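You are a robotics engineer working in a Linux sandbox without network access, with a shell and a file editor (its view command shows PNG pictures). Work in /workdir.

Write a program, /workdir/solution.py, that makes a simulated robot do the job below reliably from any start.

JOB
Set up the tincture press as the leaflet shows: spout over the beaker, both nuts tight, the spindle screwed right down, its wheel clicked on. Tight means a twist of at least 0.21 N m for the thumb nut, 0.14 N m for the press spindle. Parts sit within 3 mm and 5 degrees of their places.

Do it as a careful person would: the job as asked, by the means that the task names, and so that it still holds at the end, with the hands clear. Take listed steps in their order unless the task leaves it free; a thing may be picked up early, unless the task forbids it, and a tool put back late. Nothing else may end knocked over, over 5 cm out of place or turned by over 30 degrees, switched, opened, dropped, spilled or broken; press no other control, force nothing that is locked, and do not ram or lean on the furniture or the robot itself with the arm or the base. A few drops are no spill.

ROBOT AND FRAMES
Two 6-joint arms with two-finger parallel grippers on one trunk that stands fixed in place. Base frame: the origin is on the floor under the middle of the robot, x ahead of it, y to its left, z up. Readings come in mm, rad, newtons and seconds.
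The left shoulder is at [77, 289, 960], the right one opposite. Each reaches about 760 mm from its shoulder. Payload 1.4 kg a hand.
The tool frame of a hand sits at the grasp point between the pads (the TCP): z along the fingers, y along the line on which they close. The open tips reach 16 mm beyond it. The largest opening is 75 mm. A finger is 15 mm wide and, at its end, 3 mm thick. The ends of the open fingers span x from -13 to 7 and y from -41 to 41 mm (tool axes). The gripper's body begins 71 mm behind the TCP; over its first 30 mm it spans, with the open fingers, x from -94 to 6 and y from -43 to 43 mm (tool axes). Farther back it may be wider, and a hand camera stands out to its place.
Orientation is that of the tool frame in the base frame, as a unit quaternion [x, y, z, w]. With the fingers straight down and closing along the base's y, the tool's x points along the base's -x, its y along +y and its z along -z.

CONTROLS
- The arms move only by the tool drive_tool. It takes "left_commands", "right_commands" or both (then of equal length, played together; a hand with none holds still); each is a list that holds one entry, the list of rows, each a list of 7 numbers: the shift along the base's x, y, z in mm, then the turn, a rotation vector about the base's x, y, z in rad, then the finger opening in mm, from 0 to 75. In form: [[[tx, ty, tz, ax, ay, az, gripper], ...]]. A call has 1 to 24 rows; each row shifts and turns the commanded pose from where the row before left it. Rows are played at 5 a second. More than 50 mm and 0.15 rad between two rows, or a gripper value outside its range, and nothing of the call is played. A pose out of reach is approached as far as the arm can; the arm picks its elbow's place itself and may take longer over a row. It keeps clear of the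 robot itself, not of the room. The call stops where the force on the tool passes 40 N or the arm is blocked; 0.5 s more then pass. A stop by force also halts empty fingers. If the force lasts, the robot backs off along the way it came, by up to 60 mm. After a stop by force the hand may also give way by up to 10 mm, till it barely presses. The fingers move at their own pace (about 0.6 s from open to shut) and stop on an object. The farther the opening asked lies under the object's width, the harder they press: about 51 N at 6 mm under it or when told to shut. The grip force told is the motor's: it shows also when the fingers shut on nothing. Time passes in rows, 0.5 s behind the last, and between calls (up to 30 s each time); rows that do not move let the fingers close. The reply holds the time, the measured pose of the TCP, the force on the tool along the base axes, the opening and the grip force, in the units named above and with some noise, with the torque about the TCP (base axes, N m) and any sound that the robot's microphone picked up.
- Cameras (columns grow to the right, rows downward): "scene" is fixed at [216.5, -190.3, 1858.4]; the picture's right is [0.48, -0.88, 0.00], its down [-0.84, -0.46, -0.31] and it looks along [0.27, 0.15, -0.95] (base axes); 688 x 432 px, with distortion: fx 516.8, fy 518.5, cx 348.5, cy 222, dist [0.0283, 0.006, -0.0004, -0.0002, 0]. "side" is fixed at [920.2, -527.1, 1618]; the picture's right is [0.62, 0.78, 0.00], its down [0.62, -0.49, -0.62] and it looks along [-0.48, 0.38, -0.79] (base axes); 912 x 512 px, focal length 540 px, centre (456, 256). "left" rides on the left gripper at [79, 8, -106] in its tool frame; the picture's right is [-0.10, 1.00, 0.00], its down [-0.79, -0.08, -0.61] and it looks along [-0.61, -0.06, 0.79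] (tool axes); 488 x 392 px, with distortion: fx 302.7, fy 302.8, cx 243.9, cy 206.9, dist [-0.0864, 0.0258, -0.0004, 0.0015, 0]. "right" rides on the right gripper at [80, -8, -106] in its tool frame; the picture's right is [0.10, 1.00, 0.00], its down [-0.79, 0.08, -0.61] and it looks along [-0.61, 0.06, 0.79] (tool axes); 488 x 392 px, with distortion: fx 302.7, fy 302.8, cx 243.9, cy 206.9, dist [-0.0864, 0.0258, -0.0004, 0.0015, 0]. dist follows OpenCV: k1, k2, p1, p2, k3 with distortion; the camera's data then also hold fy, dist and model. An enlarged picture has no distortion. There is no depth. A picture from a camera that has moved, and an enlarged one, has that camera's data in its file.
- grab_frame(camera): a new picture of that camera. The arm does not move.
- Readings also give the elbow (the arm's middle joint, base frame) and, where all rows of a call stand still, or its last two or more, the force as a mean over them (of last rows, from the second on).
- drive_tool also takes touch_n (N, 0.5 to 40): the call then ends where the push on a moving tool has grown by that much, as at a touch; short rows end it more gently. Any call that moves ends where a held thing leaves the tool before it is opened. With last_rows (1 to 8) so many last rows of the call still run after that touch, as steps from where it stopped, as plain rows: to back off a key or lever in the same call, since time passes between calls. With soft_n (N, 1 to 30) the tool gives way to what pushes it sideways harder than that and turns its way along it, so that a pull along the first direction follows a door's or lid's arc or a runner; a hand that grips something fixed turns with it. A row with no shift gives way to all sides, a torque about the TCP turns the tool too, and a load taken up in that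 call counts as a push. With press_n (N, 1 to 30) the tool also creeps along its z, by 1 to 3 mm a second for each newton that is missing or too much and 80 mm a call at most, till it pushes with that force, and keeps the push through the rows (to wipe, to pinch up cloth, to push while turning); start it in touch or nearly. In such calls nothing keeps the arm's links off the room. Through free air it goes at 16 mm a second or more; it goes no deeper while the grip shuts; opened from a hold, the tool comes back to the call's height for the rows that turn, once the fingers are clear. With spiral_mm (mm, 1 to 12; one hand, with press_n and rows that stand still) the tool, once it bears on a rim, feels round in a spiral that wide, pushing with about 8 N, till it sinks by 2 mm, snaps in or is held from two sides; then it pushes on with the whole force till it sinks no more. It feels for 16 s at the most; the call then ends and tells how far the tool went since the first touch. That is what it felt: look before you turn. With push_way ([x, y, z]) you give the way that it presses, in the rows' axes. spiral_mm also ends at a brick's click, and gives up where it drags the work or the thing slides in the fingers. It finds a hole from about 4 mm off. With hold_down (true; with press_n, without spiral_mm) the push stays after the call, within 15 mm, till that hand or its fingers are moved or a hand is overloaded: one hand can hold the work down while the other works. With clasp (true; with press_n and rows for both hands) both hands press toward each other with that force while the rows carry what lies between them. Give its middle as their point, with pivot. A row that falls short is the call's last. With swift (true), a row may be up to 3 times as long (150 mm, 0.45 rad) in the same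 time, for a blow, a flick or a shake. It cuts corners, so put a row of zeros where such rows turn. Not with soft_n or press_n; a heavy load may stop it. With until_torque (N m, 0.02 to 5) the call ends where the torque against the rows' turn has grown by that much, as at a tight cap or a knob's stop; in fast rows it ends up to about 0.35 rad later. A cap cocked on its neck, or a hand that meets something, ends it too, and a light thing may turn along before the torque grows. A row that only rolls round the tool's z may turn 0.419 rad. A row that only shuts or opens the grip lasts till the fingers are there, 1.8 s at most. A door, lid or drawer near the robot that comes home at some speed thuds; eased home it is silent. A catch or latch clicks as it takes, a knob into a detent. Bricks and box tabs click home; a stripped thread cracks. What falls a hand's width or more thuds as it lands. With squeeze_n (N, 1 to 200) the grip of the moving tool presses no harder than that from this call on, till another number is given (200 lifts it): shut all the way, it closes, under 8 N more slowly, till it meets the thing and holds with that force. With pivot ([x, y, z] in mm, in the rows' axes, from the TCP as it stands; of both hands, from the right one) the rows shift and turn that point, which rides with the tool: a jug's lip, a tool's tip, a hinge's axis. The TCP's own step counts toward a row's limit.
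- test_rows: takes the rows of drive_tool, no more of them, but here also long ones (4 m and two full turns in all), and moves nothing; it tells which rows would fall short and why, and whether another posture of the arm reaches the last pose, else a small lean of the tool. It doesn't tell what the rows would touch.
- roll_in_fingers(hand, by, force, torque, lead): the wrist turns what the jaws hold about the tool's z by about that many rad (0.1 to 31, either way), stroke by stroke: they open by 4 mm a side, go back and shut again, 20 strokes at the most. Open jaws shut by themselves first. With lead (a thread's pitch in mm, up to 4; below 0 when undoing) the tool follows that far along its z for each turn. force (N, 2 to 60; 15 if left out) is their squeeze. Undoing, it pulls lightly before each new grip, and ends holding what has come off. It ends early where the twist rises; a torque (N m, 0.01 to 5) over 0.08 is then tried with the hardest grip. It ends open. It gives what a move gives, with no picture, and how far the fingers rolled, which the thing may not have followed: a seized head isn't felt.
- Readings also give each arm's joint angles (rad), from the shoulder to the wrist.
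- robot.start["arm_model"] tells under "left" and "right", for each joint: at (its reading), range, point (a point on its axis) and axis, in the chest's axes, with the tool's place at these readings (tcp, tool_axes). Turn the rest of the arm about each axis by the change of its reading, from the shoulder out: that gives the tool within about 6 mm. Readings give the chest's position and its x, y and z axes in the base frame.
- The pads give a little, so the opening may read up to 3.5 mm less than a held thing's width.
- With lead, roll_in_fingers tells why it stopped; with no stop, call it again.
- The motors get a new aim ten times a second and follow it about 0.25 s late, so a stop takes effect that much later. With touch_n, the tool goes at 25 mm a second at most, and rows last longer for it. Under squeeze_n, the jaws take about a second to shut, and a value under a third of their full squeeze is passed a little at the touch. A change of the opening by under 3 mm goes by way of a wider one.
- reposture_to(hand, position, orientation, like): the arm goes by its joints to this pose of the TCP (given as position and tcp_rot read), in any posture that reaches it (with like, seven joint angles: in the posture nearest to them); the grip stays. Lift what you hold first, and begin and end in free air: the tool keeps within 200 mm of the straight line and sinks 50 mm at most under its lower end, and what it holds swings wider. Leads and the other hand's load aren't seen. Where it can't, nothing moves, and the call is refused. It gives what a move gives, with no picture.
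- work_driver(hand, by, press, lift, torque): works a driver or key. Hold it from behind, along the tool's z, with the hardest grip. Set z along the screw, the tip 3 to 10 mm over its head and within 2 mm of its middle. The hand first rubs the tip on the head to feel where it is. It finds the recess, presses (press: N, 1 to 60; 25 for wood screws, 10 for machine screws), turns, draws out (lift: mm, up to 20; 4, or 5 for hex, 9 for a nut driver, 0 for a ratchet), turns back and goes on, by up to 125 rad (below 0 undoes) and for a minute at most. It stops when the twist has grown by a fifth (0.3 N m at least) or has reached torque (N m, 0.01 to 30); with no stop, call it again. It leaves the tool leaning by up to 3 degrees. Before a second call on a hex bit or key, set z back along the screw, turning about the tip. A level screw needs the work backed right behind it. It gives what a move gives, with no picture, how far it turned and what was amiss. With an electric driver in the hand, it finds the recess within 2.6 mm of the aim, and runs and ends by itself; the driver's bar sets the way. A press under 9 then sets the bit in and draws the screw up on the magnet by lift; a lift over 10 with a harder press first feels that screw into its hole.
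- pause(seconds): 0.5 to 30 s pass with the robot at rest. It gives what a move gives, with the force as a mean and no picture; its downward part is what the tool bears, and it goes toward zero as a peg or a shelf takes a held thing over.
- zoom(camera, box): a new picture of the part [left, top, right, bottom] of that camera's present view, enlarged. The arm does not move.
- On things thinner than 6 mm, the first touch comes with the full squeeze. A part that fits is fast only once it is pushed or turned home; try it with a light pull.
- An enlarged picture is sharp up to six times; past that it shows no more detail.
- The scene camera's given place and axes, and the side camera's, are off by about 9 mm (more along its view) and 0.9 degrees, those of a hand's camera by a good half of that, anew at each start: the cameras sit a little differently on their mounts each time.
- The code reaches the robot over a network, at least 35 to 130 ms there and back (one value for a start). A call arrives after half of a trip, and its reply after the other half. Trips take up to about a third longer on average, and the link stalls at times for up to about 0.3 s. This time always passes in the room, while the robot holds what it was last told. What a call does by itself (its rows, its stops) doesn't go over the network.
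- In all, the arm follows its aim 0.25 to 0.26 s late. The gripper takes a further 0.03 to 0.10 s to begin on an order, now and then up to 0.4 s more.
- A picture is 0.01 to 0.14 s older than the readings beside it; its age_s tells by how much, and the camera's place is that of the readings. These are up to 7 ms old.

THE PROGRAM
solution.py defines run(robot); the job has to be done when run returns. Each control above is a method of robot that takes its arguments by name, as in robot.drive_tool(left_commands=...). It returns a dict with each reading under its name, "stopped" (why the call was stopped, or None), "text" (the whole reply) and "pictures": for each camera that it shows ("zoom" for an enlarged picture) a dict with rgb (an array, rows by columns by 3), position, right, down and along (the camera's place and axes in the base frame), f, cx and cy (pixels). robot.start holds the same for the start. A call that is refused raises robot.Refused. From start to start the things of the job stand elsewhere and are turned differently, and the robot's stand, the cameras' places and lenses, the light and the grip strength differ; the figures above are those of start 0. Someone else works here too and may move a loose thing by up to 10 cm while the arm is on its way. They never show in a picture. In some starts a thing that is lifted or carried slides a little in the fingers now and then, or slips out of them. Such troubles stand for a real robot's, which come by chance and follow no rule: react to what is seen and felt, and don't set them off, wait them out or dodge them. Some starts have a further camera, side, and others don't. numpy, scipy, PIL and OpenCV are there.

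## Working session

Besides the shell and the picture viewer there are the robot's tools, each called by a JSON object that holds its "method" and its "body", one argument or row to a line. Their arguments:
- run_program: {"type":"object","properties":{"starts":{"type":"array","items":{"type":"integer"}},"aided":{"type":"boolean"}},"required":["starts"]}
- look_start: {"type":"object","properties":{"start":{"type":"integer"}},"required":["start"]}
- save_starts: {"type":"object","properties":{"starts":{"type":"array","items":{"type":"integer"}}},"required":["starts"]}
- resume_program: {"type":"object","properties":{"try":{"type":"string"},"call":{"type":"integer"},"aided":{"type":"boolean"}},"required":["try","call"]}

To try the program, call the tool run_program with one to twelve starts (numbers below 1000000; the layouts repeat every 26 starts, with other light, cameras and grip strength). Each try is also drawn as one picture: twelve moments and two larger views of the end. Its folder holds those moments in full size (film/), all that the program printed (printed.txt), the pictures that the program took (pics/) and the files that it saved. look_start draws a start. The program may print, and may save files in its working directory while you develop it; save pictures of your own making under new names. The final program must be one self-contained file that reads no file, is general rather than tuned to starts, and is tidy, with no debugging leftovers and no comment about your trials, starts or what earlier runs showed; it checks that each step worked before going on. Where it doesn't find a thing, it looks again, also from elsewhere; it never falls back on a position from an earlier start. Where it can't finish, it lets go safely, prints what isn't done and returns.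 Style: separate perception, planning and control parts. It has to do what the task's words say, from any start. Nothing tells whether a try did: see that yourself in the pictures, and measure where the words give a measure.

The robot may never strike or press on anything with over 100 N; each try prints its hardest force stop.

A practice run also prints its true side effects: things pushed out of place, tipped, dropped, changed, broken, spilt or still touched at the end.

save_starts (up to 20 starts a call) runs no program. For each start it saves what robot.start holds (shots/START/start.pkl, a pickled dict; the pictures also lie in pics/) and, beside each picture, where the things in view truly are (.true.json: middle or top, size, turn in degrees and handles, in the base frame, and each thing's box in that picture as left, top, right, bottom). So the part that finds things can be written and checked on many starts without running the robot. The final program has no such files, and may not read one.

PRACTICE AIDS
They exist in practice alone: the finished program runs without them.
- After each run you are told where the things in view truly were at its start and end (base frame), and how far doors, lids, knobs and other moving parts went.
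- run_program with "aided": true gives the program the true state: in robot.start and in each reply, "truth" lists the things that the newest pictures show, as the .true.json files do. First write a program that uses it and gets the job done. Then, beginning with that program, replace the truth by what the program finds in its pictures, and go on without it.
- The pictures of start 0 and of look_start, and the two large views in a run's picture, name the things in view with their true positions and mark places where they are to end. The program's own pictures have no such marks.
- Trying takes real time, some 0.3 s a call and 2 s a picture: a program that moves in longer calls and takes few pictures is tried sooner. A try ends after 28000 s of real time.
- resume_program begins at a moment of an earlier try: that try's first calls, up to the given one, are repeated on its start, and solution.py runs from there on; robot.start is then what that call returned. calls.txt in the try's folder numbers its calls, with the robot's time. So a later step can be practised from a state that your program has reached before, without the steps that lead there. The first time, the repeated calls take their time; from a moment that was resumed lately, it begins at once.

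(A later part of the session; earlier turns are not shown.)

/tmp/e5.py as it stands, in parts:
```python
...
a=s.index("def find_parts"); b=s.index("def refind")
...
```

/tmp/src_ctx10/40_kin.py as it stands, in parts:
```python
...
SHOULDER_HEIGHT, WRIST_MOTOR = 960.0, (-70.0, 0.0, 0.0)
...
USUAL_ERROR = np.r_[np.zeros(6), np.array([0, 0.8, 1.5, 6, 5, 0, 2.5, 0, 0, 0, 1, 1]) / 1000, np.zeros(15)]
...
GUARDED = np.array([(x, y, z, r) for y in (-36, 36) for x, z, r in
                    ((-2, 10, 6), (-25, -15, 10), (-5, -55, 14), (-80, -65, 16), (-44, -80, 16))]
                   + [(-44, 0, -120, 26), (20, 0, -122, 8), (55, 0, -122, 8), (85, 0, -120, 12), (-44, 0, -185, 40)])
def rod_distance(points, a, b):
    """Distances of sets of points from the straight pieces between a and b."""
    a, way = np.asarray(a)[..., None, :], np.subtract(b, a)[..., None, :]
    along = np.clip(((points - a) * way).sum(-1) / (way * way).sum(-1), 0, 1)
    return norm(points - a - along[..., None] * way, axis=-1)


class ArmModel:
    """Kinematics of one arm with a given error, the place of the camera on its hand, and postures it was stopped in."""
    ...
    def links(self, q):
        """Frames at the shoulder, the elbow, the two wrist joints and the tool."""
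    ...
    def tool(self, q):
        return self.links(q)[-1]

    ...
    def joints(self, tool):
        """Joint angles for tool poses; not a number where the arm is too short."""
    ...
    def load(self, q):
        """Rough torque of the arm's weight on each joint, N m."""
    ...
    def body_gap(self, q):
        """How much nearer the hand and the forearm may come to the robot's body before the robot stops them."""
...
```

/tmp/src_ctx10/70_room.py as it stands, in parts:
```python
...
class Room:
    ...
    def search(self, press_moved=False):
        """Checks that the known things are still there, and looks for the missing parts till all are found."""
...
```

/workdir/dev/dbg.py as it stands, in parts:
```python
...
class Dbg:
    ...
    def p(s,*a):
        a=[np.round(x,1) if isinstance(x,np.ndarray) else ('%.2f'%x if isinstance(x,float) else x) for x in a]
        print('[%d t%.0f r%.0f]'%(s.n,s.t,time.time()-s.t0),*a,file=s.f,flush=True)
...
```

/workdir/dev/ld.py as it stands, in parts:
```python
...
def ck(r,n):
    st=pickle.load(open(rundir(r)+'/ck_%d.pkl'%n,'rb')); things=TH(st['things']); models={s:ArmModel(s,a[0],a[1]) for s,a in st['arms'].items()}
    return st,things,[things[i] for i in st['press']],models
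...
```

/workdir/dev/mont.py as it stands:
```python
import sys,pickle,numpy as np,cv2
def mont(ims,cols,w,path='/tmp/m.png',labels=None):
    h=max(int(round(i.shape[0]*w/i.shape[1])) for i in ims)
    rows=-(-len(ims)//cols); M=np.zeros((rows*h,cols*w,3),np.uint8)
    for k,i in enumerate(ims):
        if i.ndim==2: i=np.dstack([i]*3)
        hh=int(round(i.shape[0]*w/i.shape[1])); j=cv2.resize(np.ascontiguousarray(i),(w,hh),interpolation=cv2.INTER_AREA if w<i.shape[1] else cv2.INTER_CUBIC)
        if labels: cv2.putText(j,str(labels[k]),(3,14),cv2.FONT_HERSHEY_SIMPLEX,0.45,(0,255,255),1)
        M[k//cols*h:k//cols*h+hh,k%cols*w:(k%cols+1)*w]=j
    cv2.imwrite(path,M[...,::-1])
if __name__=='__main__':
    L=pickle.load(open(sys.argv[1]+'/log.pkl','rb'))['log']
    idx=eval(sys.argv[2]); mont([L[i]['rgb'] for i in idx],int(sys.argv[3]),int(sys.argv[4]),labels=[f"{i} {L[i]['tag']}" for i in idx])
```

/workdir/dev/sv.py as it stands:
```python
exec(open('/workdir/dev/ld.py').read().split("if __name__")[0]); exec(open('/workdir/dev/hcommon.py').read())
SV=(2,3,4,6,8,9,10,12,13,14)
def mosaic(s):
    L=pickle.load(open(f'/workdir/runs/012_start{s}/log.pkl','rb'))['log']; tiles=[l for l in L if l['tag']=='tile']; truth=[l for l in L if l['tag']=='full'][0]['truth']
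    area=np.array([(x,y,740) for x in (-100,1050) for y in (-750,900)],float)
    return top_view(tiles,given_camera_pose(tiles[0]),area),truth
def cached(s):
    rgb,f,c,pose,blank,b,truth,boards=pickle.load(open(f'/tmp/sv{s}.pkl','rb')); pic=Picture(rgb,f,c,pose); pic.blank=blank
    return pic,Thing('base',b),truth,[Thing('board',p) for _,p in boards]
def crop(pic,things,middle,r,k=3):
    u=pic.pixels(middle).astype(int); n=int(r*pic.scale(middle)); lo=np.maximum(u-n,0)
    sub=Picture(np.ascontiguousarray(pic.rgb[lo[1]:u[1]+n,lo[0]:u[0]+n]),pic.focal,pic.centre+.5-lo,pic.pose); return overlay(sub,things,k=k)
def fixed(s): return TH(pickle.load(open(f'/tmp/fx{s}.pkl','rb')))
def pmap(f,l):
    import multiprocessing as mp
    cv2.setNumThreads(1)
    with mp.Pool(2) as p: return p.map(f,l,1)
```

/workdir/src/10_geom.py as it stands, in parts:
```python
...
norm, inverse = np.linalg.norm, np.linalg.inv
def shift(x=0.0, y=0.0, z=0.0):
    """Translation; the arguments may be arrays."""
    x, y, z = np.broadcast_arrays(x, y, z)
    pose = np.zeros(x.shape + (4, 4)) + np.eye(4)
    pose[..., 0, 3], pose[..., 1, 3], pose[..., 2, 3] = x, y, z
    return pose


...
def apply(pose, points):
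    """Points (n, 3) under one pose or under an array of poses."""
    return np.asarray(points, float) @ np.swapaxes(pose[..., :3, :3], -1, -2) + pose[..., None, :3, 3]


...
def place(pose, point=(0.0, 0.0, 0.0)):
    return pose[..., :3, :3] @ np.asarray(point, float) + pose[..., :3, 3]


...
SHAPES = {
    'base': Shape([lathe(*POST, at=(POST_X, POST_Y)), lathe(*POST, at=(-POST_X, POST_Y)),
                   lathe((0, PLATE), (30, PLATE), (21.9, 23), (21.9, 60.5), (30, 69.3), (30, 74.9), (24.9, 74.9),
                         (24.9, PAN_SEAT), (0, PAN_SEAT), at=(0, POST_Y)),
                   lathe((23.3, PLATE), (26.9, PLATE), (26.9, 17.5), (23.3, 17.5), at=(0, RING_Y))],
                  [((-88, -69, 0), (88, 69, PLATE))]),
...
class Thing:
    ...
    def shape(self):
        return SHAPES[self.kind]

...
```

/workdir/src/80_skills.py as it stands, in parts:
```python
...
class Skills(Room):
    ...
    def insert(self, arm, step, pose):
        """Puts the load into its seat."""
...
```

```bash
cd /workdir; export OMP_NUM_THREADS=1; cat > /tmp/pa.py <<'E'
import sys,re; sys.path.insert(0,'/workdir/dev')
from ld import *
o=pickle.load(open('runs/035_start18/probe.pkl','rb'))
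st,things,press,models=ck('034_start18',331)
m=ArmModel('left',0*USUAL_ERROR)
stops=[];oks=[]
for y,z,tilt,yaw,qs,op,text in o:
    r=re.search(r"\(row (\d+): the arm would meet the robot's body; short by ([\d.]+) mm and ([\d.]+) rad",text)
    if text.startswith('every'):
        oks.append((y,z,tilt,yaw,op,qs[-1])); continue
    if not r: continue
    k,sh,rad=int(r[1]),float(r[2]),float(r[3])
    if k<9: continue
    T=m.tool(qs[k]); T2=shift(x=sh)@T
    q=m.joints(T2)
    stops.append((y,z,tilt,yaw,op,q,sh,rad,T2[0,3],qs[k-1],qs[k]))
pickle.dump((stops,oks),open('/tmp/stops.pkl','wb'))
print(len(stops),len(oks))
import collections
g=collections.defaultdict(list)
for y,z,tilt,yaw,op,q,sh,rad,x,qa,qb in stops:
    g[round(np.degrees(tilt)),yaw].append((y,round(z),op,round(x),round(float(m.body_gap(q)),1),sh,rad))
for k in sorted(g):
    if k[1] in (0,): print(k,[ (a[0],a[1],int(a[2]),a[3],a[4]) for a in sorted(g[k],key=lambda a:a[1])][:40])
print(SHAPES['trunk'].boxes)
E
python3 /tmp/pa.py | sed 's/np.int64//g; s/np.float64//g'
```

```text
801 61
(-30, (0.0)) [((450), 749, 55, 210, -9.2), ((450), 764, 30, 211, -8.2), ((450), 770, 75, 211, -8.2), ((450), 773, 30, 211, -8.2), ((450), 798, 30, 200, -19.2)]
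(-15, (0.0)) [((350), 750, 55, 295, -12.2), ((300), 752, 75, 295, -12.2), ((400), 756, 75, 295, -12.2), ((350), 761, 30, 295, -12.2), ((300), 763, 30, 295, -12.2), ((400), 763, 75, 295, -12.2), ((400), 764, 30, 295, -12.2), ((100), 766, 75, 295, -12.1), ((100), 768, 75, 290, -16.6), ((400), 769, 55, 290, -16.3), ((300), 769, 75, 290, -16.4), ((200), 770, 75, 289, -16.8), ((0), 770, 75, 289, -17.0), ((400), 771, 55, 289, -16.5), ((300), 772, 75, 287, -17.6), ((400), 775, 30, 284, -18.1), ((0), 777, 30, 280, -18.6), ((400), 782, 55, 207, -14.3), ((200), 782, 75, 227, -13.9), ((400), 783, 30, 207, -13.1), ((400), 786, 30, 204, -10.0), ((0), 786, 75, 189, -16.4), ((0), 787, 55, 189, -16.4), ((0), 790, 55, 189, -16.4), ((300), 790, 75, 235, -25.2), ((400), 792, 30, 198, -7.4), ((350), 792, 55, 229, -12.0), ((350), 794, 75, 228, -12.8), ((0), 796, 30, 188, -17.4), ((300), 797, 30, 234, -26.2), ((350), 797, 55, 227, -13.5)]
(0, (0.0)) [((400), 751, 30, 254, -16.9), ((200), 751, 55, 254, -17.5), ((0), 752, 75, 253, -17.1), ((200), 754, 55, 196, -16.3), ((350), 754, 75, 204, -16.1), ((0), 755, 30, 171, -20.0), ((400), 756, 30, 178, -14.1), ((300), 757, 30, 207, -25.0), ((400), 760, 55, 176, -15.0), ((400), 763, 75, 174, -17.0), ((100), 764, 30, 170, -21.0), ((450), 767, 55, 170, -21.0), ((350), 768, 55, 197, -14.9), ((450), 769, 55, 170, -21.0), ((0), 769, 75, 171, -20.0), ((300), 770, 55, 206, -26.0), ((400), 770, 55, 170, -21.0), ((100), 772, 75, 170, -21.0), ((200), 774, 75, 180, -11.0), ((400), 775, 30, 170, -21.0), ((350), 776, 55, 189, -20.4), ((0), 776, 75, 171, -20.0), ((100), 776, 55, 170, -21.0), ((0), 777, 75, 171, -20.0), ((400), 777, 55, 170, -21.0), ((450), 778, 75, 170, -21.0), ((100), 779, 75, 170, -21.0), ((350), 780, 55, 188, -21.1), ((0), 782, 75, 171, -20.0),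 ((200), 783, 30, 170, -21.0), ((350), 786, 30, 185, -23.0), ((200), 788, 30, 170, -21.0), ((450), 790, 30, 170, -21.0), ((0), 793, 55, 171, -20.0), ((450), 798, 30, 170, -21.0), ((300), 798, 55, 216, -16.0)]
(12, (0.0)) [((200), 748, 75, 161, -18.7), ((350), 751, 30, 169, -15.7), ((300), 751, 30, 177, -28.2), ((200), 752, 30, 161, -18.7), ((0), 752, 75, 163, -16.7), ((450), 753, 55, 161, -18.7), ((350), 753, 30, 168, -16.4), ((400), 753, 75, 161, -18.7), ((0), 753, 75, 163, -16.7), ((100), 753, 75, 162, -17.7), ((300), 753, 55, 177, -28.2), ((200), 753, 75, 161, -18.7), ((450), 753, 55, 161, -18.7), ((350), 754, 30, 168, -16.4), ((200), 754, 75, 161, -18.7), ((0), 754, 30, 163, -16.7), ((100), 754, 30, 162, -17.7), ((200), 758, 30, 164, -15.7), ((0), 759, 55, 164, -15.7), ((0), 761, 75, 165, -14.7), ((200), 762, 55, 164, -15.7), ((350), 762, 30, 165, -18.5), ((450), 763, 30, 165, -14.7), ((100), 765, 55, 165, -14.7), ((100), 766, 55, 165, -14.7), ((100), 768, 75, 165, -14.7), ((0), 768, 30, 166, -13.7), ((200), 773, 30, 166, -13.7), ((300), 773, 55, 177, -28.2), ((300), 777, 75, 184, -21.2), ((350), 781, 75, 168, -16.4), ((0), 782, 30, 170, -9.7), ((100), 784, 55, 169, -10.7), ((0), 785, 55, 170, -9.7), ((350), 788, 30, 170, -15.0), ((450), 788, 30, 170, -11.4), ((300), 789, 55, 195, -10.2), ((200), 790, 55, 170, -13.2), ((350), 790, 75, 170, -15.0), ((350), 791, 30, 170, -15.0)]
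(24, (0.0)) [((100), 757, 75, 155, -14.1), ((0), 757, 75, 155, -14.1), ((300), 758, 75, 157, -18.8), ((450), 760, 30, 157, -12.1), ((400), 760, 75, 157, -12.1), ((100), 763, 30, 157, -12.1), ((100), 764, 30, 159, -10.1), ((450), 764, 30, 158, -11.1), ((100), 765, 75, 159, -10.1), ((200), 766, 75, 159, -10.1), ((300), 771, 75, 161, -14.8), ((300), 772, 55, 161, -14.8), ((100), 772, 30, 162, -7.1), ((300), 773, 30, 161, -14.8), ((0), 773, 30, 162, -7.1), ((0), 774, 75, 162, -7.1), ((400), 775, 55, 161, -8.1), ((450), 775, 55, 161, -8.1), ((100), 776, 55, 164, -5.1), ((200), 776, 55, 164, -5.1), ((300), 777, 75, 164, -11.8), ((300), 779, 30, 165, -10.8), ((100), 780, 55, 165, -6.0), ((350), 780, 30, 165, -6.4), ((100), 781, 30, 165, -6.6), ((100), 781, 55, 165, -6.8), ((100), 783, 75, 166, -9.0), ((400), 783, 30, 166, -8.5), ((350), 784, 55, 168, -9.8), ((100), 784, 55, 168, -9.5), ((100), 785, 55, 168, -10.2), ((100), 787, 55, 169, -12.3), ((200), 788, 75, 169, -12.7), ((300), 788, 30, 169, -13.0), ((200), 789, 55, 169, -13.7), ((100), 789, 55, 169, -14.1), ((100), 791, 75, 170, -15.8), ((100), 793, 75, 170, -16.8), ((350), 795, 30, 170, -18.7), ((350), 796, 30, 170, -18.8)]
(34, (0.0)) [((350), 767, 55, 155, -6.1), ((200), 771, 55, 157, -4.1), ((200), 771, 55, 158, -3.1), ((0), 774, 30, 158, -3.1), ((0), 779, 75, 163, -5.9), ((100), 779, 30, 163, -5.9), ((350), 787, 75, 168, -13.6), ((450), 787, 55, 168, -13.3), ((200), 788, 55, 169, -14.4), ((200), 788, 30, 169, -14.6), ((450), 789, 75, 169, -15.2), ((0), 790, 55, 170, -15.4), ((450), 791, 55, 170, -16.5), ((350), 792, 55, 170, -17.9), ((300), 792, 55, 170, -17.4), ((200), 793, 75, 170, -18.7), ((200), 794, 75, 170, -19.2), ((400), 794, 30, 170, -19.3), ((350), 796, 55, 174, -17.2), ((300), 797, 75, 175, -16.7), ((450),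 797, 75, 175, -16.7), ((300), 799, 30, 175, -16.9), ((350), 800, 30, 176, -15.9)]
(45, (0.0)) [((400), 776, 75, 157, -3.2), ((300), 777, 55, 158, -4.9), ((450), 777, 30, 158, -4.4), ((200), 782, 30, 161, -9.7), ((400), 783, 30, 164, -10.6), ((350), 789, 55, 169, -16.3), ((350), 790, 55, 170, -16.9), ((400), 793, 55, 174, -17.7), ((450), 795, 75, 175, -17.9), ((200), 797, 55, 177, -16.6)]
[[[-100. -415.  790.]
  [ 162.  415.  858.]]]
```

```bash
cd /workdir; cat dev/h9.py; cat dev/col2.py; ls runs/029* runs/030* | head -30; grep -rl "meet the robot" runs/*/log.txt runs/*/calls.txt 2>/dev/null | head -20
```

```text
def run(robot):
    job=Job(robot); rng=np.random.default_rng(1); out=[]
    for arm in job.arms.values(): arm.model=arm.nominal.with_error(0*USUAL_ERROR); job.swing(arm)
    t0=time.time()
    for side,posture,count in (('left',AHEAD,900),('left',np.array([1.0,0.0,1.9,0.6,np.pi/2,0]),500),('left',PARKED,400),('right',AHEAD,400)):
        arm=job.use(side); job.swing(arm,posture); arm.reset_aim(); m=arm.nominal; k=0
        other=job.arms['left' if side=='right' else 'right'].read
        while k<count and time.time()-t0<1500:
            q=rng.uniform([-2.5,-1.2,1.0,-1.5,0.1,-2.0],[2.3,1.4,3.04,1.5,3.05,2.0])
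            if abs(q[0]-posture[0])>2.6 or arm_clearance(m,q[None],[],75)[0]<0 or place(m.tool(q))[2]>1200: continue
            near=arm_clearance(m,q[None],[TRUNK],75,floor_grace=99)[0]
            if near>45 and q[2]<2.4 and rng.random()>0.12: continue
            k+=1; qs=np.linspace(arm.aim,q,25); tools=m.tool(qs); opening=float(rng.choice([75,30]))
            turns=Rotation.from_matrix(tools[1:,:3,:3]@np.swapaxes(tools[:-1,:3,:3],1,2)).as_rotvec()
            rows=np.c_[np.diff(tools[:,:3,3],axis=0),turns,np.full(24,opening)]
            try: text=robot.test_rows(**{side+'_commands':[rows.tolist()]})['text']
            except robot.Refused as e: text='REFUSED '+str(e)
            out.append((side,qs,opening,other,text))
        pickle.dump(out,open('probe.pkl','wb'))
    print(len(out),round(time.time()-t0))
exec(open('/workdir/dev/sv.py').read())
R={}; NS=0
for s in sorted(int(x) for x in os.listdir('/workdir/shots')):
    st=pickle.load(open(f'/workdir/shots/{s}/start.pkl','rb'))
    NS+='side' in st['pictures']
    for cam in ('scene','side'):
        if cam not in st['pictures']: continue
        d=st['pictures'][cam]; p=Picture(d['rgb'],d['f'],(d['cx'],d['cy']),given_camera_pose(d))
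        T=[t for t in json.load(open(f'/workdir/shots/{s}/pics/000_{cam}.true.json'))['things'] if KIND.get(t['name'])]; th=from_truth(T)
        rig=type('R',(),{})(); 
        for side in('left','right'):
            q=np.array(st[f'{side}_joint angles'])[[0,1,3,4,5,6]]
            for h in ArmModel(side,0*USUAL_ERROR).hulls(q,75): p.blank_out(h)
        for h in TRUNK_HULLS: p.blank_out(h)
        B=[colour(p,x) for x in th if x.kind=='board']; B=[b for b in B if b is not None]
        if not B: continue
        for t,x in zip(T,th):
            if x.kind not in RESTS or t['tilt']>30 or 'box' not in t: continue
            u=p.pixels(apply(x.pose,x.shape.skin)); c=(u.min(0)+u.max(0))/2; bc=(np.array(t['box'][:2])+t['box'][2:])/2-.5
            x=Thing(x.kind,shift(*(p.on_level(bc,x.middle[2])-p.on_level(c,x.middle[2])))@x.pose)
            if not p.sees(x): continue
            x=slid(p,x,3)[1]
            c=colour(p,x)
            if c is not None: R.setdefault(x.kind,[]).append((*(c-np.mean(B,0)),t['foot_top_z'][0]<745,cam=='side'))
print('with side',NS)
pickle.dump(R,open('/tmp/col2.pkl','wb'))
for k,v in R.items():
    v=np.array(v,float); u,sc=COLOURS[k]; pen=np.clip(.025*((((v[:,:3]-u)/sc)**2).sum(1)-3),0,.45)
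    print('%-8s n%d'%(k,len(v)),'pen90/max %.2f %.2f'%(np.percentile(pen,90),pen.max()),'| board',v[v[:,3]==0,:3].mean(0),'table',v[v[:,3]==1,:3].mean(0) if v[:,3].any() else '','sd',v[:,:3].std(0),'min',v[:,:3].min(0),'max',v[:,:3].max(0),'rb corr %.1f'%np.corrcoef(v[:,0],v[:,1])[0,1])
runs/030_start0:
calls.txt
film
film.png
log.txt
pics
printed.txt
probe.pkl
solution.py
runs/026_start10/log.txt
runs/026_start2/log.txt
runs/028_start0/log.txt
runs/028_start1/log.txt
runs/028_start10/log.txt
runs/028_start12/log.txt
runs/028_start5/log.txt
runs/032_start36/log.txtls: cannot access 'runs/029*': No such file or directory
```

```bash
cd /workdir; cat src/60_arm.py
```

```text
# ======================================================================================
# Control: the arms and the cameras
# ======================================================================================

FRICTION_LAG = np.array([4.5, 13, 8, 6.5, 6.5, 5.5]) / 1000
STICK_SLIP = np.array([2, 2.5, 3.5, 3.5, 2.5, 2]) / 1000
STIFFNESS = np.array([200.0, 200.0, 200.0, 10.0, 10.0, 10.0])
WEIGHTS = {'beaker': 0.65, 'strainer': 0.2, 'pan': 0.9, 'basket': 2.0, 'pouch': 0.5, 'ram': 0.4, 'sleeve': 0.65,
           'bar': 2.0, 'nut': 0.4, 'spindle': 1.4, 'wheel': 0.6}
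ROWS_A_CALL = 24
MISHAPS = 'out of reach', 'leant on something'


class Rig:
    """The robot with its two arms; every reply's readings are passed on to them."""

    def __init__(self, robot):
        self.robot = robot
        self.arms = {side: Arm(self, side, robot.start) for side in ('left', 'right')}

    def call(self, name, **arguments):
        try:
            reply = getattr(self.robot, name)(**arguments)
        except self.robot.Refused as refusal:
            raise Setback(f'{name} was refused: {refusal}') from None
        D.call(name, arguments, reply) #DBG
        for arm in self.arms.values():
            if f'{arm.side}_position' in reply:
                arm.note(reply)
        return reply

    def lens(self, camera, pose):
        """A camera's whole view from a pose, good for its geometry only."""
        data = self.robot.start['pictures'][camera]
        return Picture(data['rgb'], data['f'], (data['cx'], data['cy']), pose)

    def zoom(self, camera, pixel, magnification):
        """An enlarged picture round a pixel of the camera's whole view."""
        size = np.array(self.robot.start['pictures'][camera]['rgb'].shape[1::-1])
        half = size / 2 / np.clip(magnification, 1, 6)
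        middle = np.clip(pixel, half, size - half)
        box = [int(round(v)) for v in (*(middle - half), *(middle + half))]
        return self.call('zoom', camera=camera, box=box)['pictures']['zoom']


class Arm:
    """Moves one arm to true poses, making up for its calibrated errors and for the friction in its joints.

    load is the part that the hand holds, posed in tool axes, and grip the way in which it is held.
    """

    def __init__(self, rig, side, start):
        self.rig, self.side = rig, side
        self.nominal = ArmModel(side, 0 * USUAL_ERROR)
        self.model = ArmModel(side, USUAL_ERROR)
        self.read, self.slack, self.sounds = None, np.zeros(6), []
        self.note(start)
        self.forget_aim()
        self.opening = 75.0
        self.load = self.grip = None
        self.model.mount = inverse(self.nominal.tool(self.read)) @ given_camera_pose(start['pictures'][side])

    def note(self, reply):
        read = np.array(reply[f'{self.side}_joint angles'], float)[[0, 1, 3, 4, 5, 6]]
        slope = self.nominal.jacobian(read)[3:]
        read += slope.T @ np.linalg.solve(slope @ slope.T + 150 ** 2 * np.eye(3),
                                          reply[f'{self.side}_position'] - place(self.nominal.tool(read)))
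        if self.read is not None:
            self.slack = np.clip(self.slack + (read - self.read) / np.maximum(self.model.error[PLAY], 1e-3), -1, 1)
        self.read = read
        self.torques = self.model.load(read + self.model.error[OFFSET])
        self.width = reply[f'{self.side}_gripper_width']
        self.force = np.array(reply[f'{self.side}_contact_force'])
        self.moment = np.array(reply[f'{self.side}_moment'])

    @property
    def q(self):
        return self.read + self.model.bias(self.torques, self.slack)

    @property
    def tool(self):
        return self.model.tool(self.q)

    @property
    def held(self):
        """The load, posed in the base frame."""
        return Thing(self.load.kind, self.tool @ self.load.pose)

    def steps(self, waypoints, pace):
        """True joint angles for each row: pace mm a row at most, easing in and out."""
        corners = np.vstack([self.q, waypoints])
        marks = np.r_[0, np.cumsum(sweep(corners[1:], corners[:-1]))]
        rows = []
        for a, b, start, stop in zip(corners, corners[1:], marks, marks[1:]):
            fine = self.model.tool(a + (b - a) * np.linspace(0, 1, 5)[:, None])
            change = as_vector(inverse(fine[:-1]) @ fine[1:])
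            size = 4 * max(norm(change[:, 3:], axis=1).max(), 325 * norm(change[:, :3], axis=1).max(), 1e-3)
            done = 0.0
            while done < 1:
                here = start + done * (stop - start)
                left = marks[-1] - here
                done = min(1.0, done + min(pace, 12 + here, 4 + 0.55 * left) / size)
                rows.append(a + (b - a) * done)
        return np.array(rows)

    def follow(self, waypoints, pace=40.0):
        self.run(self.steps(waypoints, pace))

    def run(self, postures, **options):
        """Goes through true joint angles, a row for each, leading each moving joint by what friction holds it back."""
        way, mark, aims = np.zeros(6), self.q, []
        for q in postures:
            moving = abs(q - mark) > 0.002
            way, mark = np.where(moving, np.sign(q - mark), way), np.where(moving, q, mark)
            read = q - self.model.bias(self.model.load(q), np.where(way != 0, way, self.slack))
            aims.append(np.where(way != 0, read + FRICTION_LAG * way, self.read))
        return self.command(aims, **options)

    def retrace(self, postures):
        """Goes back a little along the postures that it was going through."""
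        here = sweep(postures, self.q).argmin()
        with suppress(Blocked):
            self.follow(postures[max(here - 3, 0):here + 1][::-1], 15.0)

    def forget_aim(self):
        self.aim, self.aim_known = self.read.copy(), False

    def reset_aim(self):
        """Makes the motors aim at where the arm is: a stop, a press or a new posture upsets both arms' aims."""
        for arm in self.rig.arms.values():
            arm.forget_aim()
        aim, tool = self.aim, self.nominal.tool(self.aim)
        with suppress(Setback):
            reply = self.rig.call('reposture_to', hand=self.side, position=place(tool).tolist(),
                                  orientation=Rotation.from_matrix(tool[:3, :3]).as_quat().tolist(),
                                  like=np.insert(aim, 2, 0.0).tolist())
            self.aim, self.aim_known = aim, not reply['stopped']
        D.p('reset aim', self.aim_known, (self.read - self.aim) * 1e3) #DBG

    def droop(self, q):
        """How far the weight of the load bends the joints."""
        if self.load is None:
            return np.zeros(6)
        heights = place(self.nominal.tool(q + 1e-3 * np.eye(7, 6)), self.load.middle)[:, 2]
        return WEIGHTS[self.load.kind] * (heights[6] - heights[:6]) / STIFFNESS

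    def command(self, aims, **options):
        """Sends the motors' aims. Returns False if a torque that was asked for ended the motion early."""
        if not np.isfinite(aims).all():
            raise Setback(f'the {self.side} arm does not reach')
        aims = np.clip([aim - self.droop(aim) for aim in aims], JOINT_RANGE[0] + 0.004, JOINT_RANGE[1] - 0.004)
        tools = self.nominal.tool(np.array([self.aim, *aims]))
        turns = Rotation.from_matrix(tools[1:, :3, :3] @ np.swapaxes(tools[:-1, :3, :3], 1, 2)).as_rotvec()
        rows = np.c_[np.diff(tools[:, :3, 3], axis=0), turns, np.full(len(turns), self.opening)]
        sizes = np.maximum(norm(rows[:, :3], axis=1) / 49.9, norm(turns, axis=1) / 0.1499)
        parts = np.ceil(sizes / (3 if options.get('swift') else 1) + 1e-9).astype(int)
        rows[:, :6] /= parts[:, None]
        rows = np.repeat(rows, parts, axis=0)
        for part in np.array_split(rows, np.ceil(len(rows) / ROWS_A_CALL)):
            reply = self.drive(part.tolist(), **options)
            trouble = reply['stopped'] or next((words for words in MISHAPS if words in reply['text']), None)
            if trouble:
                D.p('TROUBLE', D.brief(reply)) #DBG
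                self.reset_aim()
                if 'until_torque' in options and ('torque' in trouble or 'left the tool' in trouble):
                    return False
                raise Blocked(f'the {self.side} arm was stopped: {trouble}')
        self.aim = aims[-1]
        D.track(self) #DBG
        return True

    def drive(self, rows, **options):
        reply = self.rig.call('drive_tool', **{f'{self.side}_commands': [rows]}, **options)
        self.sounds += [line for line in reply['text'].splitlines() if line.startswith('heard')]
        if self.load and 'left the tool' in (reply['stopped'] or ''):
            kind, self.load = self.load.kind, None
            self.reset_aim()
            raise Setback(f'the {kind} has slipped out of the fingers')
        return reply

    def heard(self, word):
        return any(word in sound for sound in self.sounds)

    def reaches(self, goal):
        return self.model.room(self.model.joints(goal[None]))[0] > 0.02

    def line(self, goal):
        """Joint angles along the straight way to a tool pose."""
        change = as_vector(inverse(self.tool) @ goal)
        tools = between(self.tool, goal, 1 + int(max(norm(change[3:]) / 12, norm(change[:3]) / 0.1)))
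        if self.model.room(self.model.joints(tools)).min() < -0.1:
            raise Setback(f'the {self.side} arm does not reach')
        return self.model.nearest_joints(tools)

    def move(self, goal, pace=15.0):
        self.follow(self.line(goal), pace)

    def back_off(self):
        """Draws the hand back from what lies between its fingers."""
        for back in (35 * UP, -40 * self.tool[:3, 2], 22 * UP):
            if self.reaches(shift(*back) @ self.tool):
                return self.move(shift(*back) @ self.tool)

    def wiggle(self, goal, middle, radius, twist):
        """Circles sideways round a pose and twists about the vertical through middle, to help a part in."""
        beat = np.arange(1, ROWS_A_CALL + 1)
        size, angle = abs(np.sin(np.pi * beat / ROWS_A_CALL)) ** 0.7, beat * 2 * np.pi / 7
        twists = shift(*middle) @ spin('z', twist * size * np.sin(beat * 2 * np.pi / 5)) @ shift(*-middle)
        self.run(self.model.joints(shift(radius * size * np.cos(angle), radius * size * np.sin(angle)) @ twists @ goal))

    def press(self, force, **options):
        """Pushes straight down with a force, then eases off."""
        self.drive([[0.0] * 6 + [self.opening]] * 12, press_n=force, push_way=[0, 0, -1], **options)
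        D.p('pressed', self.force, D.brief(D.last)) #DBG
        self.reset_aim()

    def error(self, goal, point, q=None):
        """Turn and shift (base axes) from the tool to a pose, taken at a point that rides with the tool."""
        tool = self.model.tool(self.q if q is None else q)
        turn = Rotation.from_matrix(goal[:3, :3] @ np.swapaxes(tool[..., :3, :3], -1, -2)).as_rotvec()
        return np.concatenate([turn, place(goal, point) - place(tool, point)], -1)

    def fine_step(self, goal, point, weights):
        """Joint steps toward a pose. A joint that moves at all stops a little at random, so few are moved."""
        error = self.error(goal, point) * weights
        slope = (error - self.error(goal, point, self.q + 1e-4 * np.eye(6)) * weights).T / 1e-4
        scatter = (slope ** 2).sum(0)
        best = np.inf, None
        for chosen in map(np.array, itertools.product((False, True), repeat=6)):
            step = np.zeros(6)
            columns = slope[:, chosen]
            step[chosen] = np.linalg.solve(columns.T @ columns + np.diag(0.004 * scatter[chosen]), columns.T @ error)
            cost = ((error - slope @ step) ** 2).sum() + (scatter * chosen * STICK_SLIP ** 2).sum()
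            best = min(best, (cost, tuple(step)))
        return np.array(best[1])

    def settle(self, goal, point, weights, within, tries=6):
        """Nudges the tool till its weighted error is small, asking less each time; sticking joints are pushed more."""
        extra = np.zeros(6)
        for count in range(tries):
            D.p('   settle', self.error(goal, point) * [1e3, 1e3, 1e3, 1, 1, 1], norm(self.error(goal, point) * weights)) #DBG
            step = self.fine_step(goal, point, weights)
            if norm(self.error(goal, point) * weights) < within * (1 + count / 3) or not step.any():
                break
            way, before = np.sign(step), self.read
            extra *= extra * way >= 0
            step += self.model.error[PLAY] * (way - self.slack) * abs(way)
            aim = before + step + FRICTION_LAG * way * np.minimum(0.7 + abs(step) / 0.02, 1) + extra * abs(way)
            self.command(np.linspace(before, aim, 3)[1:])
            extra += 0.0035 * way * ((self.read - before) * way < 0.3 * abs(step))

    def shoulder_step(self, q, point, drop):
        """The step of the shoulder joint alone that lowers a point of the tool by drop."""
        step = np.array([0, 1.0, 0, 0, 0, 0])
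        slope = (place(self.model.tool(q), point) - place(self.model.tool(q + 1e-3 * step), point))[2] / 1e-3
        return step * drop / slope

    def sink(self, point, drop):
        """Lowers the tool by the shoulder alone: with the other joints at rest, it strays least."""
        step = self.shoulder_step(self.q, point, drop)
        first = self.read + FRICTION_LAG * np.sign(step) / 2
        self.command(np.linspace(first, self.read + step + FRICTION_LAG * np.sign(step), 5))

    def relax(self):
        """Takes the push off whatever the hand touches."""
        with suppress(Blocked):
            self.command([self.read])

    def set_fingers(self, opening, **options):
        self.opening = float(np.clip(opening, 0, 75))
        if self.drive([[0.0] * 6 + [self.opening]], **options)['stopped']:
            self.reset_aim()

    def picture(self, point, radius):
        """A picture of the hand's camera that holds a ball round the point."""
        mount = self.model.mount
        whole = self.rig.lens(self.side, self.tool @ mount)
        data = self.rig.zoom(self.side, whole.pixels(point), whole.size[1] / 2 / (radius * whole.scale(point)))
        return Picture(data['rgb'], data['f'], (data['cx'], data['cy']), self.tool @ mount, mount, self.width)
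```

```bash
cd /workdir; export OMP_NUM_THREADS=1; cat > /tmp/pb.py <<'E'
import sys,re; sys.path.insert(0,'/workdir/dev')
from ld import *
def parts(m,q):
    frames = m.links(q)
    shoulder, elbow, pitch, wrist = (place(frame) for frame in frames[:4])
    centres = np.stack([place(frames[3], WRIST_MOTOR), wrist, pitch, (elbow + pitch) / 2], -2)
    centres = np.concatenate([apply(frames[4], GUARDED[:, :3]), centres], -2)
    radii, (low, high), y = np.r_[GUARDED[:, 3], [36] * 4], SHAPES['trunk'].boxes[0], -300 * m.sign
    beyond = np.maximum(centres - high, low - centres)
    gaps = np.array([norm(np.maximum(beyond, 0), axis=-1) + np.minimum(beyond.max(-1), 0) - 20,
                       rod_distance(centres, (-60, 0, 860), (-60, 0, 1800)) - 63,
                       rod_distance(centres, (60, y, 860), (60, y, 960)) - 75,
                       rod_distance(centres, (60, -y, 860), (60, -y, 1220)) - 85,
                       np.r_[(rod_distance(centres, shoulder, elbow) - 65)[:-1],999]]) - radii
    return gaps
import collections
for name in ('030_start0','035_start18'):
    o=pickle.load(open(f'runs/{name}/probe.pkl','rb'))
    G=collections.defaultdict(list); PASS=collections.defaultdict(list)
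    for e in o:
        if name[:3]=='030': side,qs,op,other,text=e
        else: side='left'; qs=e[4]; text=e[6]
        m=ArmModel(side,0*USUAL_ERROR)
        r=re.search(r"\(row (\d+): the arm would meet the robot's body; short by ([\d.]+) mm and ([\d.]+) rad",text)
        if text.startswith('every'): k=len(qs)
        elif r: k=int(r[1])
        else: continue
        gs=np.array([parts(m,q) for q in qs[:k]]).min(0)
        for b in range(5):
            for i in range(gs.shape[1]): PASS[b,i].append(gs[b,i])
        if r:
            g=parts(m,qs[k]); b,i=np.unravel_index(g.argmin(),g.shape)
            G[b,i].append(g.min())
    print(name)
    for k in sorted(G):
        v=np.array(G[k]); p=np.sort(PASS[k])
        print('body',k[0],'ball',k[1],GUARDED[k[1]] if k[1]<len(GUARDED) else '', 'n',len(v),'fail max',np.sort(v)[::-1][:4].round(0),'passed min',p[[0,2,5,10]].round(0))
E
python3 /tmp/pb.py
```

```text
030_start0
body 0 ball 0 [ -2 -36  10   6] n 162 fail max [3. 2. 1. 1.] passed min [-22. -19. -18. -17.]
body 0 ball 1 [-25 -36 -15  10] n 28 fail max [-3. -3. -5. -6.] passed min [-21. -18. -14. -11.]
body 0 ball 2 [ -5 -36 -55  14] n 28 fail max [10.  2. -6. -6.] passed min [-13.  -9.  -6.  -4.]
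body 0 ball 3 [-80 -36 -65  16] n 37 fail max [ 6. -4. -7. -9.] passed min [-20. -17. -14. -11.]
body 0 ball 4 [-44 -36 -80  16] n 4 fail max [  2.   2.  -6. -18.] passed min [-18.  -7.  -2.   5.]
body 0 ball 5 [-2 36 10  6] n 165 fail max [4. 2. 1. 1.] passed min [-24. -20. -18. -17.]
body 0 ball 6 [-25  36 -15  10] n 18 fail max [ -9. -10. -11. -13.] passed min [-21. -19. -14. -13.]
body 0 ball 7 [ -5  36 -55  14] n 20 fail max [ 8.  5. -1. -2.] passed min [-13.  -7.  -5.  -2.]
body 0 ball 8 [-80  36 -65  16] n 28 fail max [12.  0. -0. -5.] passed min [-26. -22. -17. -14.]
body 0 ball 9 [-44  36 -80  16] n 3 fail max [ 10. -23. -30.] passed min [-10.  -3.   2.   8.]
body 0 ball 10 [ -44    0 -120   26] n 3 fail max [-16. -29. -33.] passed min [-21.  -8.  -0.   7.]
body 0 ball 11 [  20    0 -122    8] n 1 fail max [-19.] passed min [-12.  -1.   6.  11.]
body 0 ball 13 [  85    0 -120   12] n 67 fail max [ 4.  2.  1. -1.] passed min [-25. -21. -19. -17.]
body 0 ball 14 [ -44    0 -185   40] n 3 fail max [-19. -25. -30.] passed min [-23. -13.  -5.  -1.]
body 0 ball 15  n 7 fail max [-16. -23. -27. -32.] passed min [-27. -20.  -8.   0.]
body 0 ball 16  n 3 fail max [ -7. -18. -29.] passed min [-22. -14.  -6.  -2.]
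body 0 ball 17  n 1 fail max [-37.] passed min [-9. -2. 15. 26.]
body 1 ball 0 [ -2 -36  10   6] n 28 fail max [-13. -15. -17. -18.] passed min [-25. -22. -18. -15.]
body 1 ball 1 [-25 -36 -15  10] n 3 fail max [-28. -31. -42.] passed min [-19. -16. -11.  -5.]
body 1 ball 2 [ -5 -36 -55  14] n 21 fail max [-13. -16. -17. -18.] passed min [-21. -19. -13.  -6.]
body 1 ball 3 [-80 -36 -65  16] n 16 fail max [-11. -12. -15. -16.] passed min [-18. -16. -14. -11.]
body 1 ball 4 [-44 -36 -80  16] n 2 fail max [-24. -33.] passed min [-15.  -7.  -5.  -1.]
body 1 ball 5 [-2 36 10  6] n 9 fail max [-18. -23. -26. -29.] passed min [-17. -15. -12.  -8.]
body 1 ball 6 [-25  36 -15  10] n 3 fail max [-22. -25. -26.] passed min [-12.  -9.   1.   4.]
body 1 ball 7 [ -5  36 -55  14] n 3 fail max [-13. -17. -26.] passed min [-9. -7.  4. 13.]
body 1 ball 8 [-80  36 -65  16] n 8 fail max [-18. -24. -24. -26.] passed min [-22. -17. -12.  -6.]
body 1 ball 9 [-44  36 -80  16] n 1 fail max [-23.] passed min [-1.  1. 15. 23.]
body 1 ball 13 [  85    0 -120   12] n 32 fail max [-13. -18. -20. -21.] passed min [-32. -27. -24. -20.]
body 1 ball 14 [ -44    0 -185   40] n 24 fail max [-15. -19. -23. -25.] passed min [-38. -31. -28. -19.]
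body 1 ball 15  n 12 fail max [-24. -25. -26. -26.] passed min [-33. -24. -23. -20.]
body 1 ball 17  n 15 fail max [-11. -15. -15. -15.] passed min [-9. -8. -6. -3.]
body 1 ball 18  n 8 fail max [-22. -23. -24. -25.] passed min [-22. -15.  -9.   4.]
body 2 ball 0 [ -2 -36  10   6] n 12 fail max [-11. -18. -20. -20.] passed min [-27. -22. -16. -12.]
body 2 ball 1 [-25 -36 -15  10] n 1 fail max [-30.] passed min [-15.  -4.  -1.   1.]
body 2 ball 3 [-80 -36 -65  16] n 3 fail max [ -7. -19. -23.] passed min [-17. -10.  -3.  -1.]
body 2 ball 5 [-2 36 10  6] n 9 fail max [ -7. -15. -15. -19.] passed min [-23. -17. -11.  -7.]
body 2 ball 6 [-25  36 -15  10] n 2 fail max [-13. -23.] passed min [-13.  -3.   6.  12.]
body 2 ball 8 [-80  36 -65  16] n 2 fail max [-11. -14.] passed min [-13.  -6.  -2.   5.]
body 2 ball 13 [  85    0 -120   12] n 21 fail max [  0.  -4.  -6. -10.] passed min [-35. -29. -22. -16.]
body 3 ball 0 [ -2 -36  10   6] n 4 fail max [-21. -25. -35. -60.] passed min [-51. -45. -16.   2.]
body 3 ball 3 [-80 -36 -65  16] n 1 fail max [-20.] passed min [-31. -22. -10.   1.]
body 3 ball 5 [-2 36 10  6] n 3 fail max [-15. -18. -67.] passed min [-33. -27.  -3.   3.]
body 3 ball 7 [ -5  36 -55  14] n 1 fail max [-64.] passed min [-19.  10.  13.  28.]
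body 3 ball 8 [-80  36 -65  16] n 4 fail max [-22. -22. -45. -62.] passed min [-38. -25. -12.   1.]
body 3 ball 9 [-44  36 -80  16] n 1 fail max [-70.] passed min [-20.  -3.   9.  27.]
body 3 ball 13 [  85    0 -120   12] n 2 fail max [-38. -46.] passed min [-28.  -8.  -2.  39.]
body 3 ball 15  n 5 fail max [-25. -29. -46. -52.] passed min [-40. -37. -28. -11.]
body 4 ball 0 [ -2 -36  10   6] n 4 fail max [-14. -18. -23. -25.] passed min [-14. -11.  -8.  -5.]
body 4 ball 1 [-25 -36 -15  10] n 6 fail max [ -9. -10. -13. -14.] passed min [-14.  -7.  -3.   1.]
body 4 ball 2 [ -5 -36 -55  14] n 13 fail max [ -7.  -7. -10. -11.] passed min [-15. -12. -10.  -5.]
body 4 ball 3 [-80 -36 -65  16] n 8 fail max [-8. -9. -9. -9.] passed min [-14.  -6.  -5.  -0.]
body 4 ball 4 [-44 -36 -80  16] n 3 fail max [ -7. -10. -14.] passed min [-15.  -8.  -4.   2.]
body 4 ball 5 [-2 36 10  6] n 6 fail max [-13. -14. -14. -18.] passed min [-12. -11.  -7.  -0.]
body 4 ball 6 [-25  36 -15  10] n 2 fail max [-12. -13.] passed min [-7.  3.  6.  9.]
body 4 ball 7 [ -5  36 -55  14] n 13 fail max [ 2. -1. -6. -7.] passed min [-10.  -8.  -5.  -3.]
body 4 ball 8 [-80  36 -65  16] n 4 fail max [ -9. -10. -13. -20.] passed min [-9. -7. -1.  4.]
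body 4 ball 9 [-44  36 -80  16] n 1 fail max [-6.] passed min [-5. -5.  0.  4.]
body 4 ball 12 [  55    0 -122    8] n 1 fail max [-12.] passed min [-12. -11.  -9.  -7.]
body 4 ball 13 [  85    0 -120   12] n 122 fail max [ 3. -5. -6. -9.] passed min [-32. -30. -28. -27.]
body 4 ball 14 [ -44    0 -185   40] n 1 fail max [-33.] passed min [-24. -22. -20. -14.]
body 4 ball 16  n 10 fail max [-17. -22. -29. -29.] passed min [-24. -22. -21. -16.]
035_start18
body 0 ball 0 [ -2 -36  10   6] n 88 fail max [-3. -4. -5. -5.] passed min [-20. -19. -19. -18.]
body 0 ball 2 [ -5 -36 -55  14] n 269 fail max [-2. -3. -4. -6.] passed min [-24. -21. -21. -21.]
body 0 ball 3 [-80 -36 -65  16] n 6 fail max [-13. -14. -14. -14.] passed min [-7. -7. -4. -4.]
body 0 ball 4 [-44 -36 -80  16] n 58 fail max [ -0. -12. -13. -14.] passed min [-4. -4. -4. -4.]
body 0 ball 5 [-2 36 10  6] n 40 fail max [-1. -3. -4. -4.] passed min [-20. -19. -19. -17.]
body 0 ball 6 [-25  36 -15  10] n 1 fail max [-3.] passed min [-1. -1. -1. -0.]
body 0 ball 7 [ -5  36 -55  14] n 140 fail max [ 1. -0. -4. -4.] passed min [-21. -21. -21. -21.]
body 0 ball 8 [-80  36 -65  16] n 4 fail max [-14. -18. -18. -18.] passed min [-8. -8. -4. -4.]
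body 0 ball 9 [-44  36 -80  16] n 25 fail max [-12. -13. -13. -13.] passed min [-4. -4. -4. -4.]
body 0 ball 10 [ -44    0 -120   26] n 3 fail max [-18. -19. -22.] passed min [-12.  -9.  -0.  12.]
body 0 ball 13 [  85    0 -120   12] n 155 fail max [ -6.  -9. -10. -12.] passed min [-19. -18. -18. -17.]
body 0 ball 16  n 4 fail max [-40. -46. -60. -67.] passed min [-19.  -5.   2.  12.]
body 2 ball 13 [  85    0 -120   12] n 44 fail max [-11. -15. -15. -16.] passed min [-32. -25. -23. -20.]
body 4 ball 13 [  85    0 -120   12] n 2 fail max [-19. -22.] passed min [-15. -13. -11. -10.]
```

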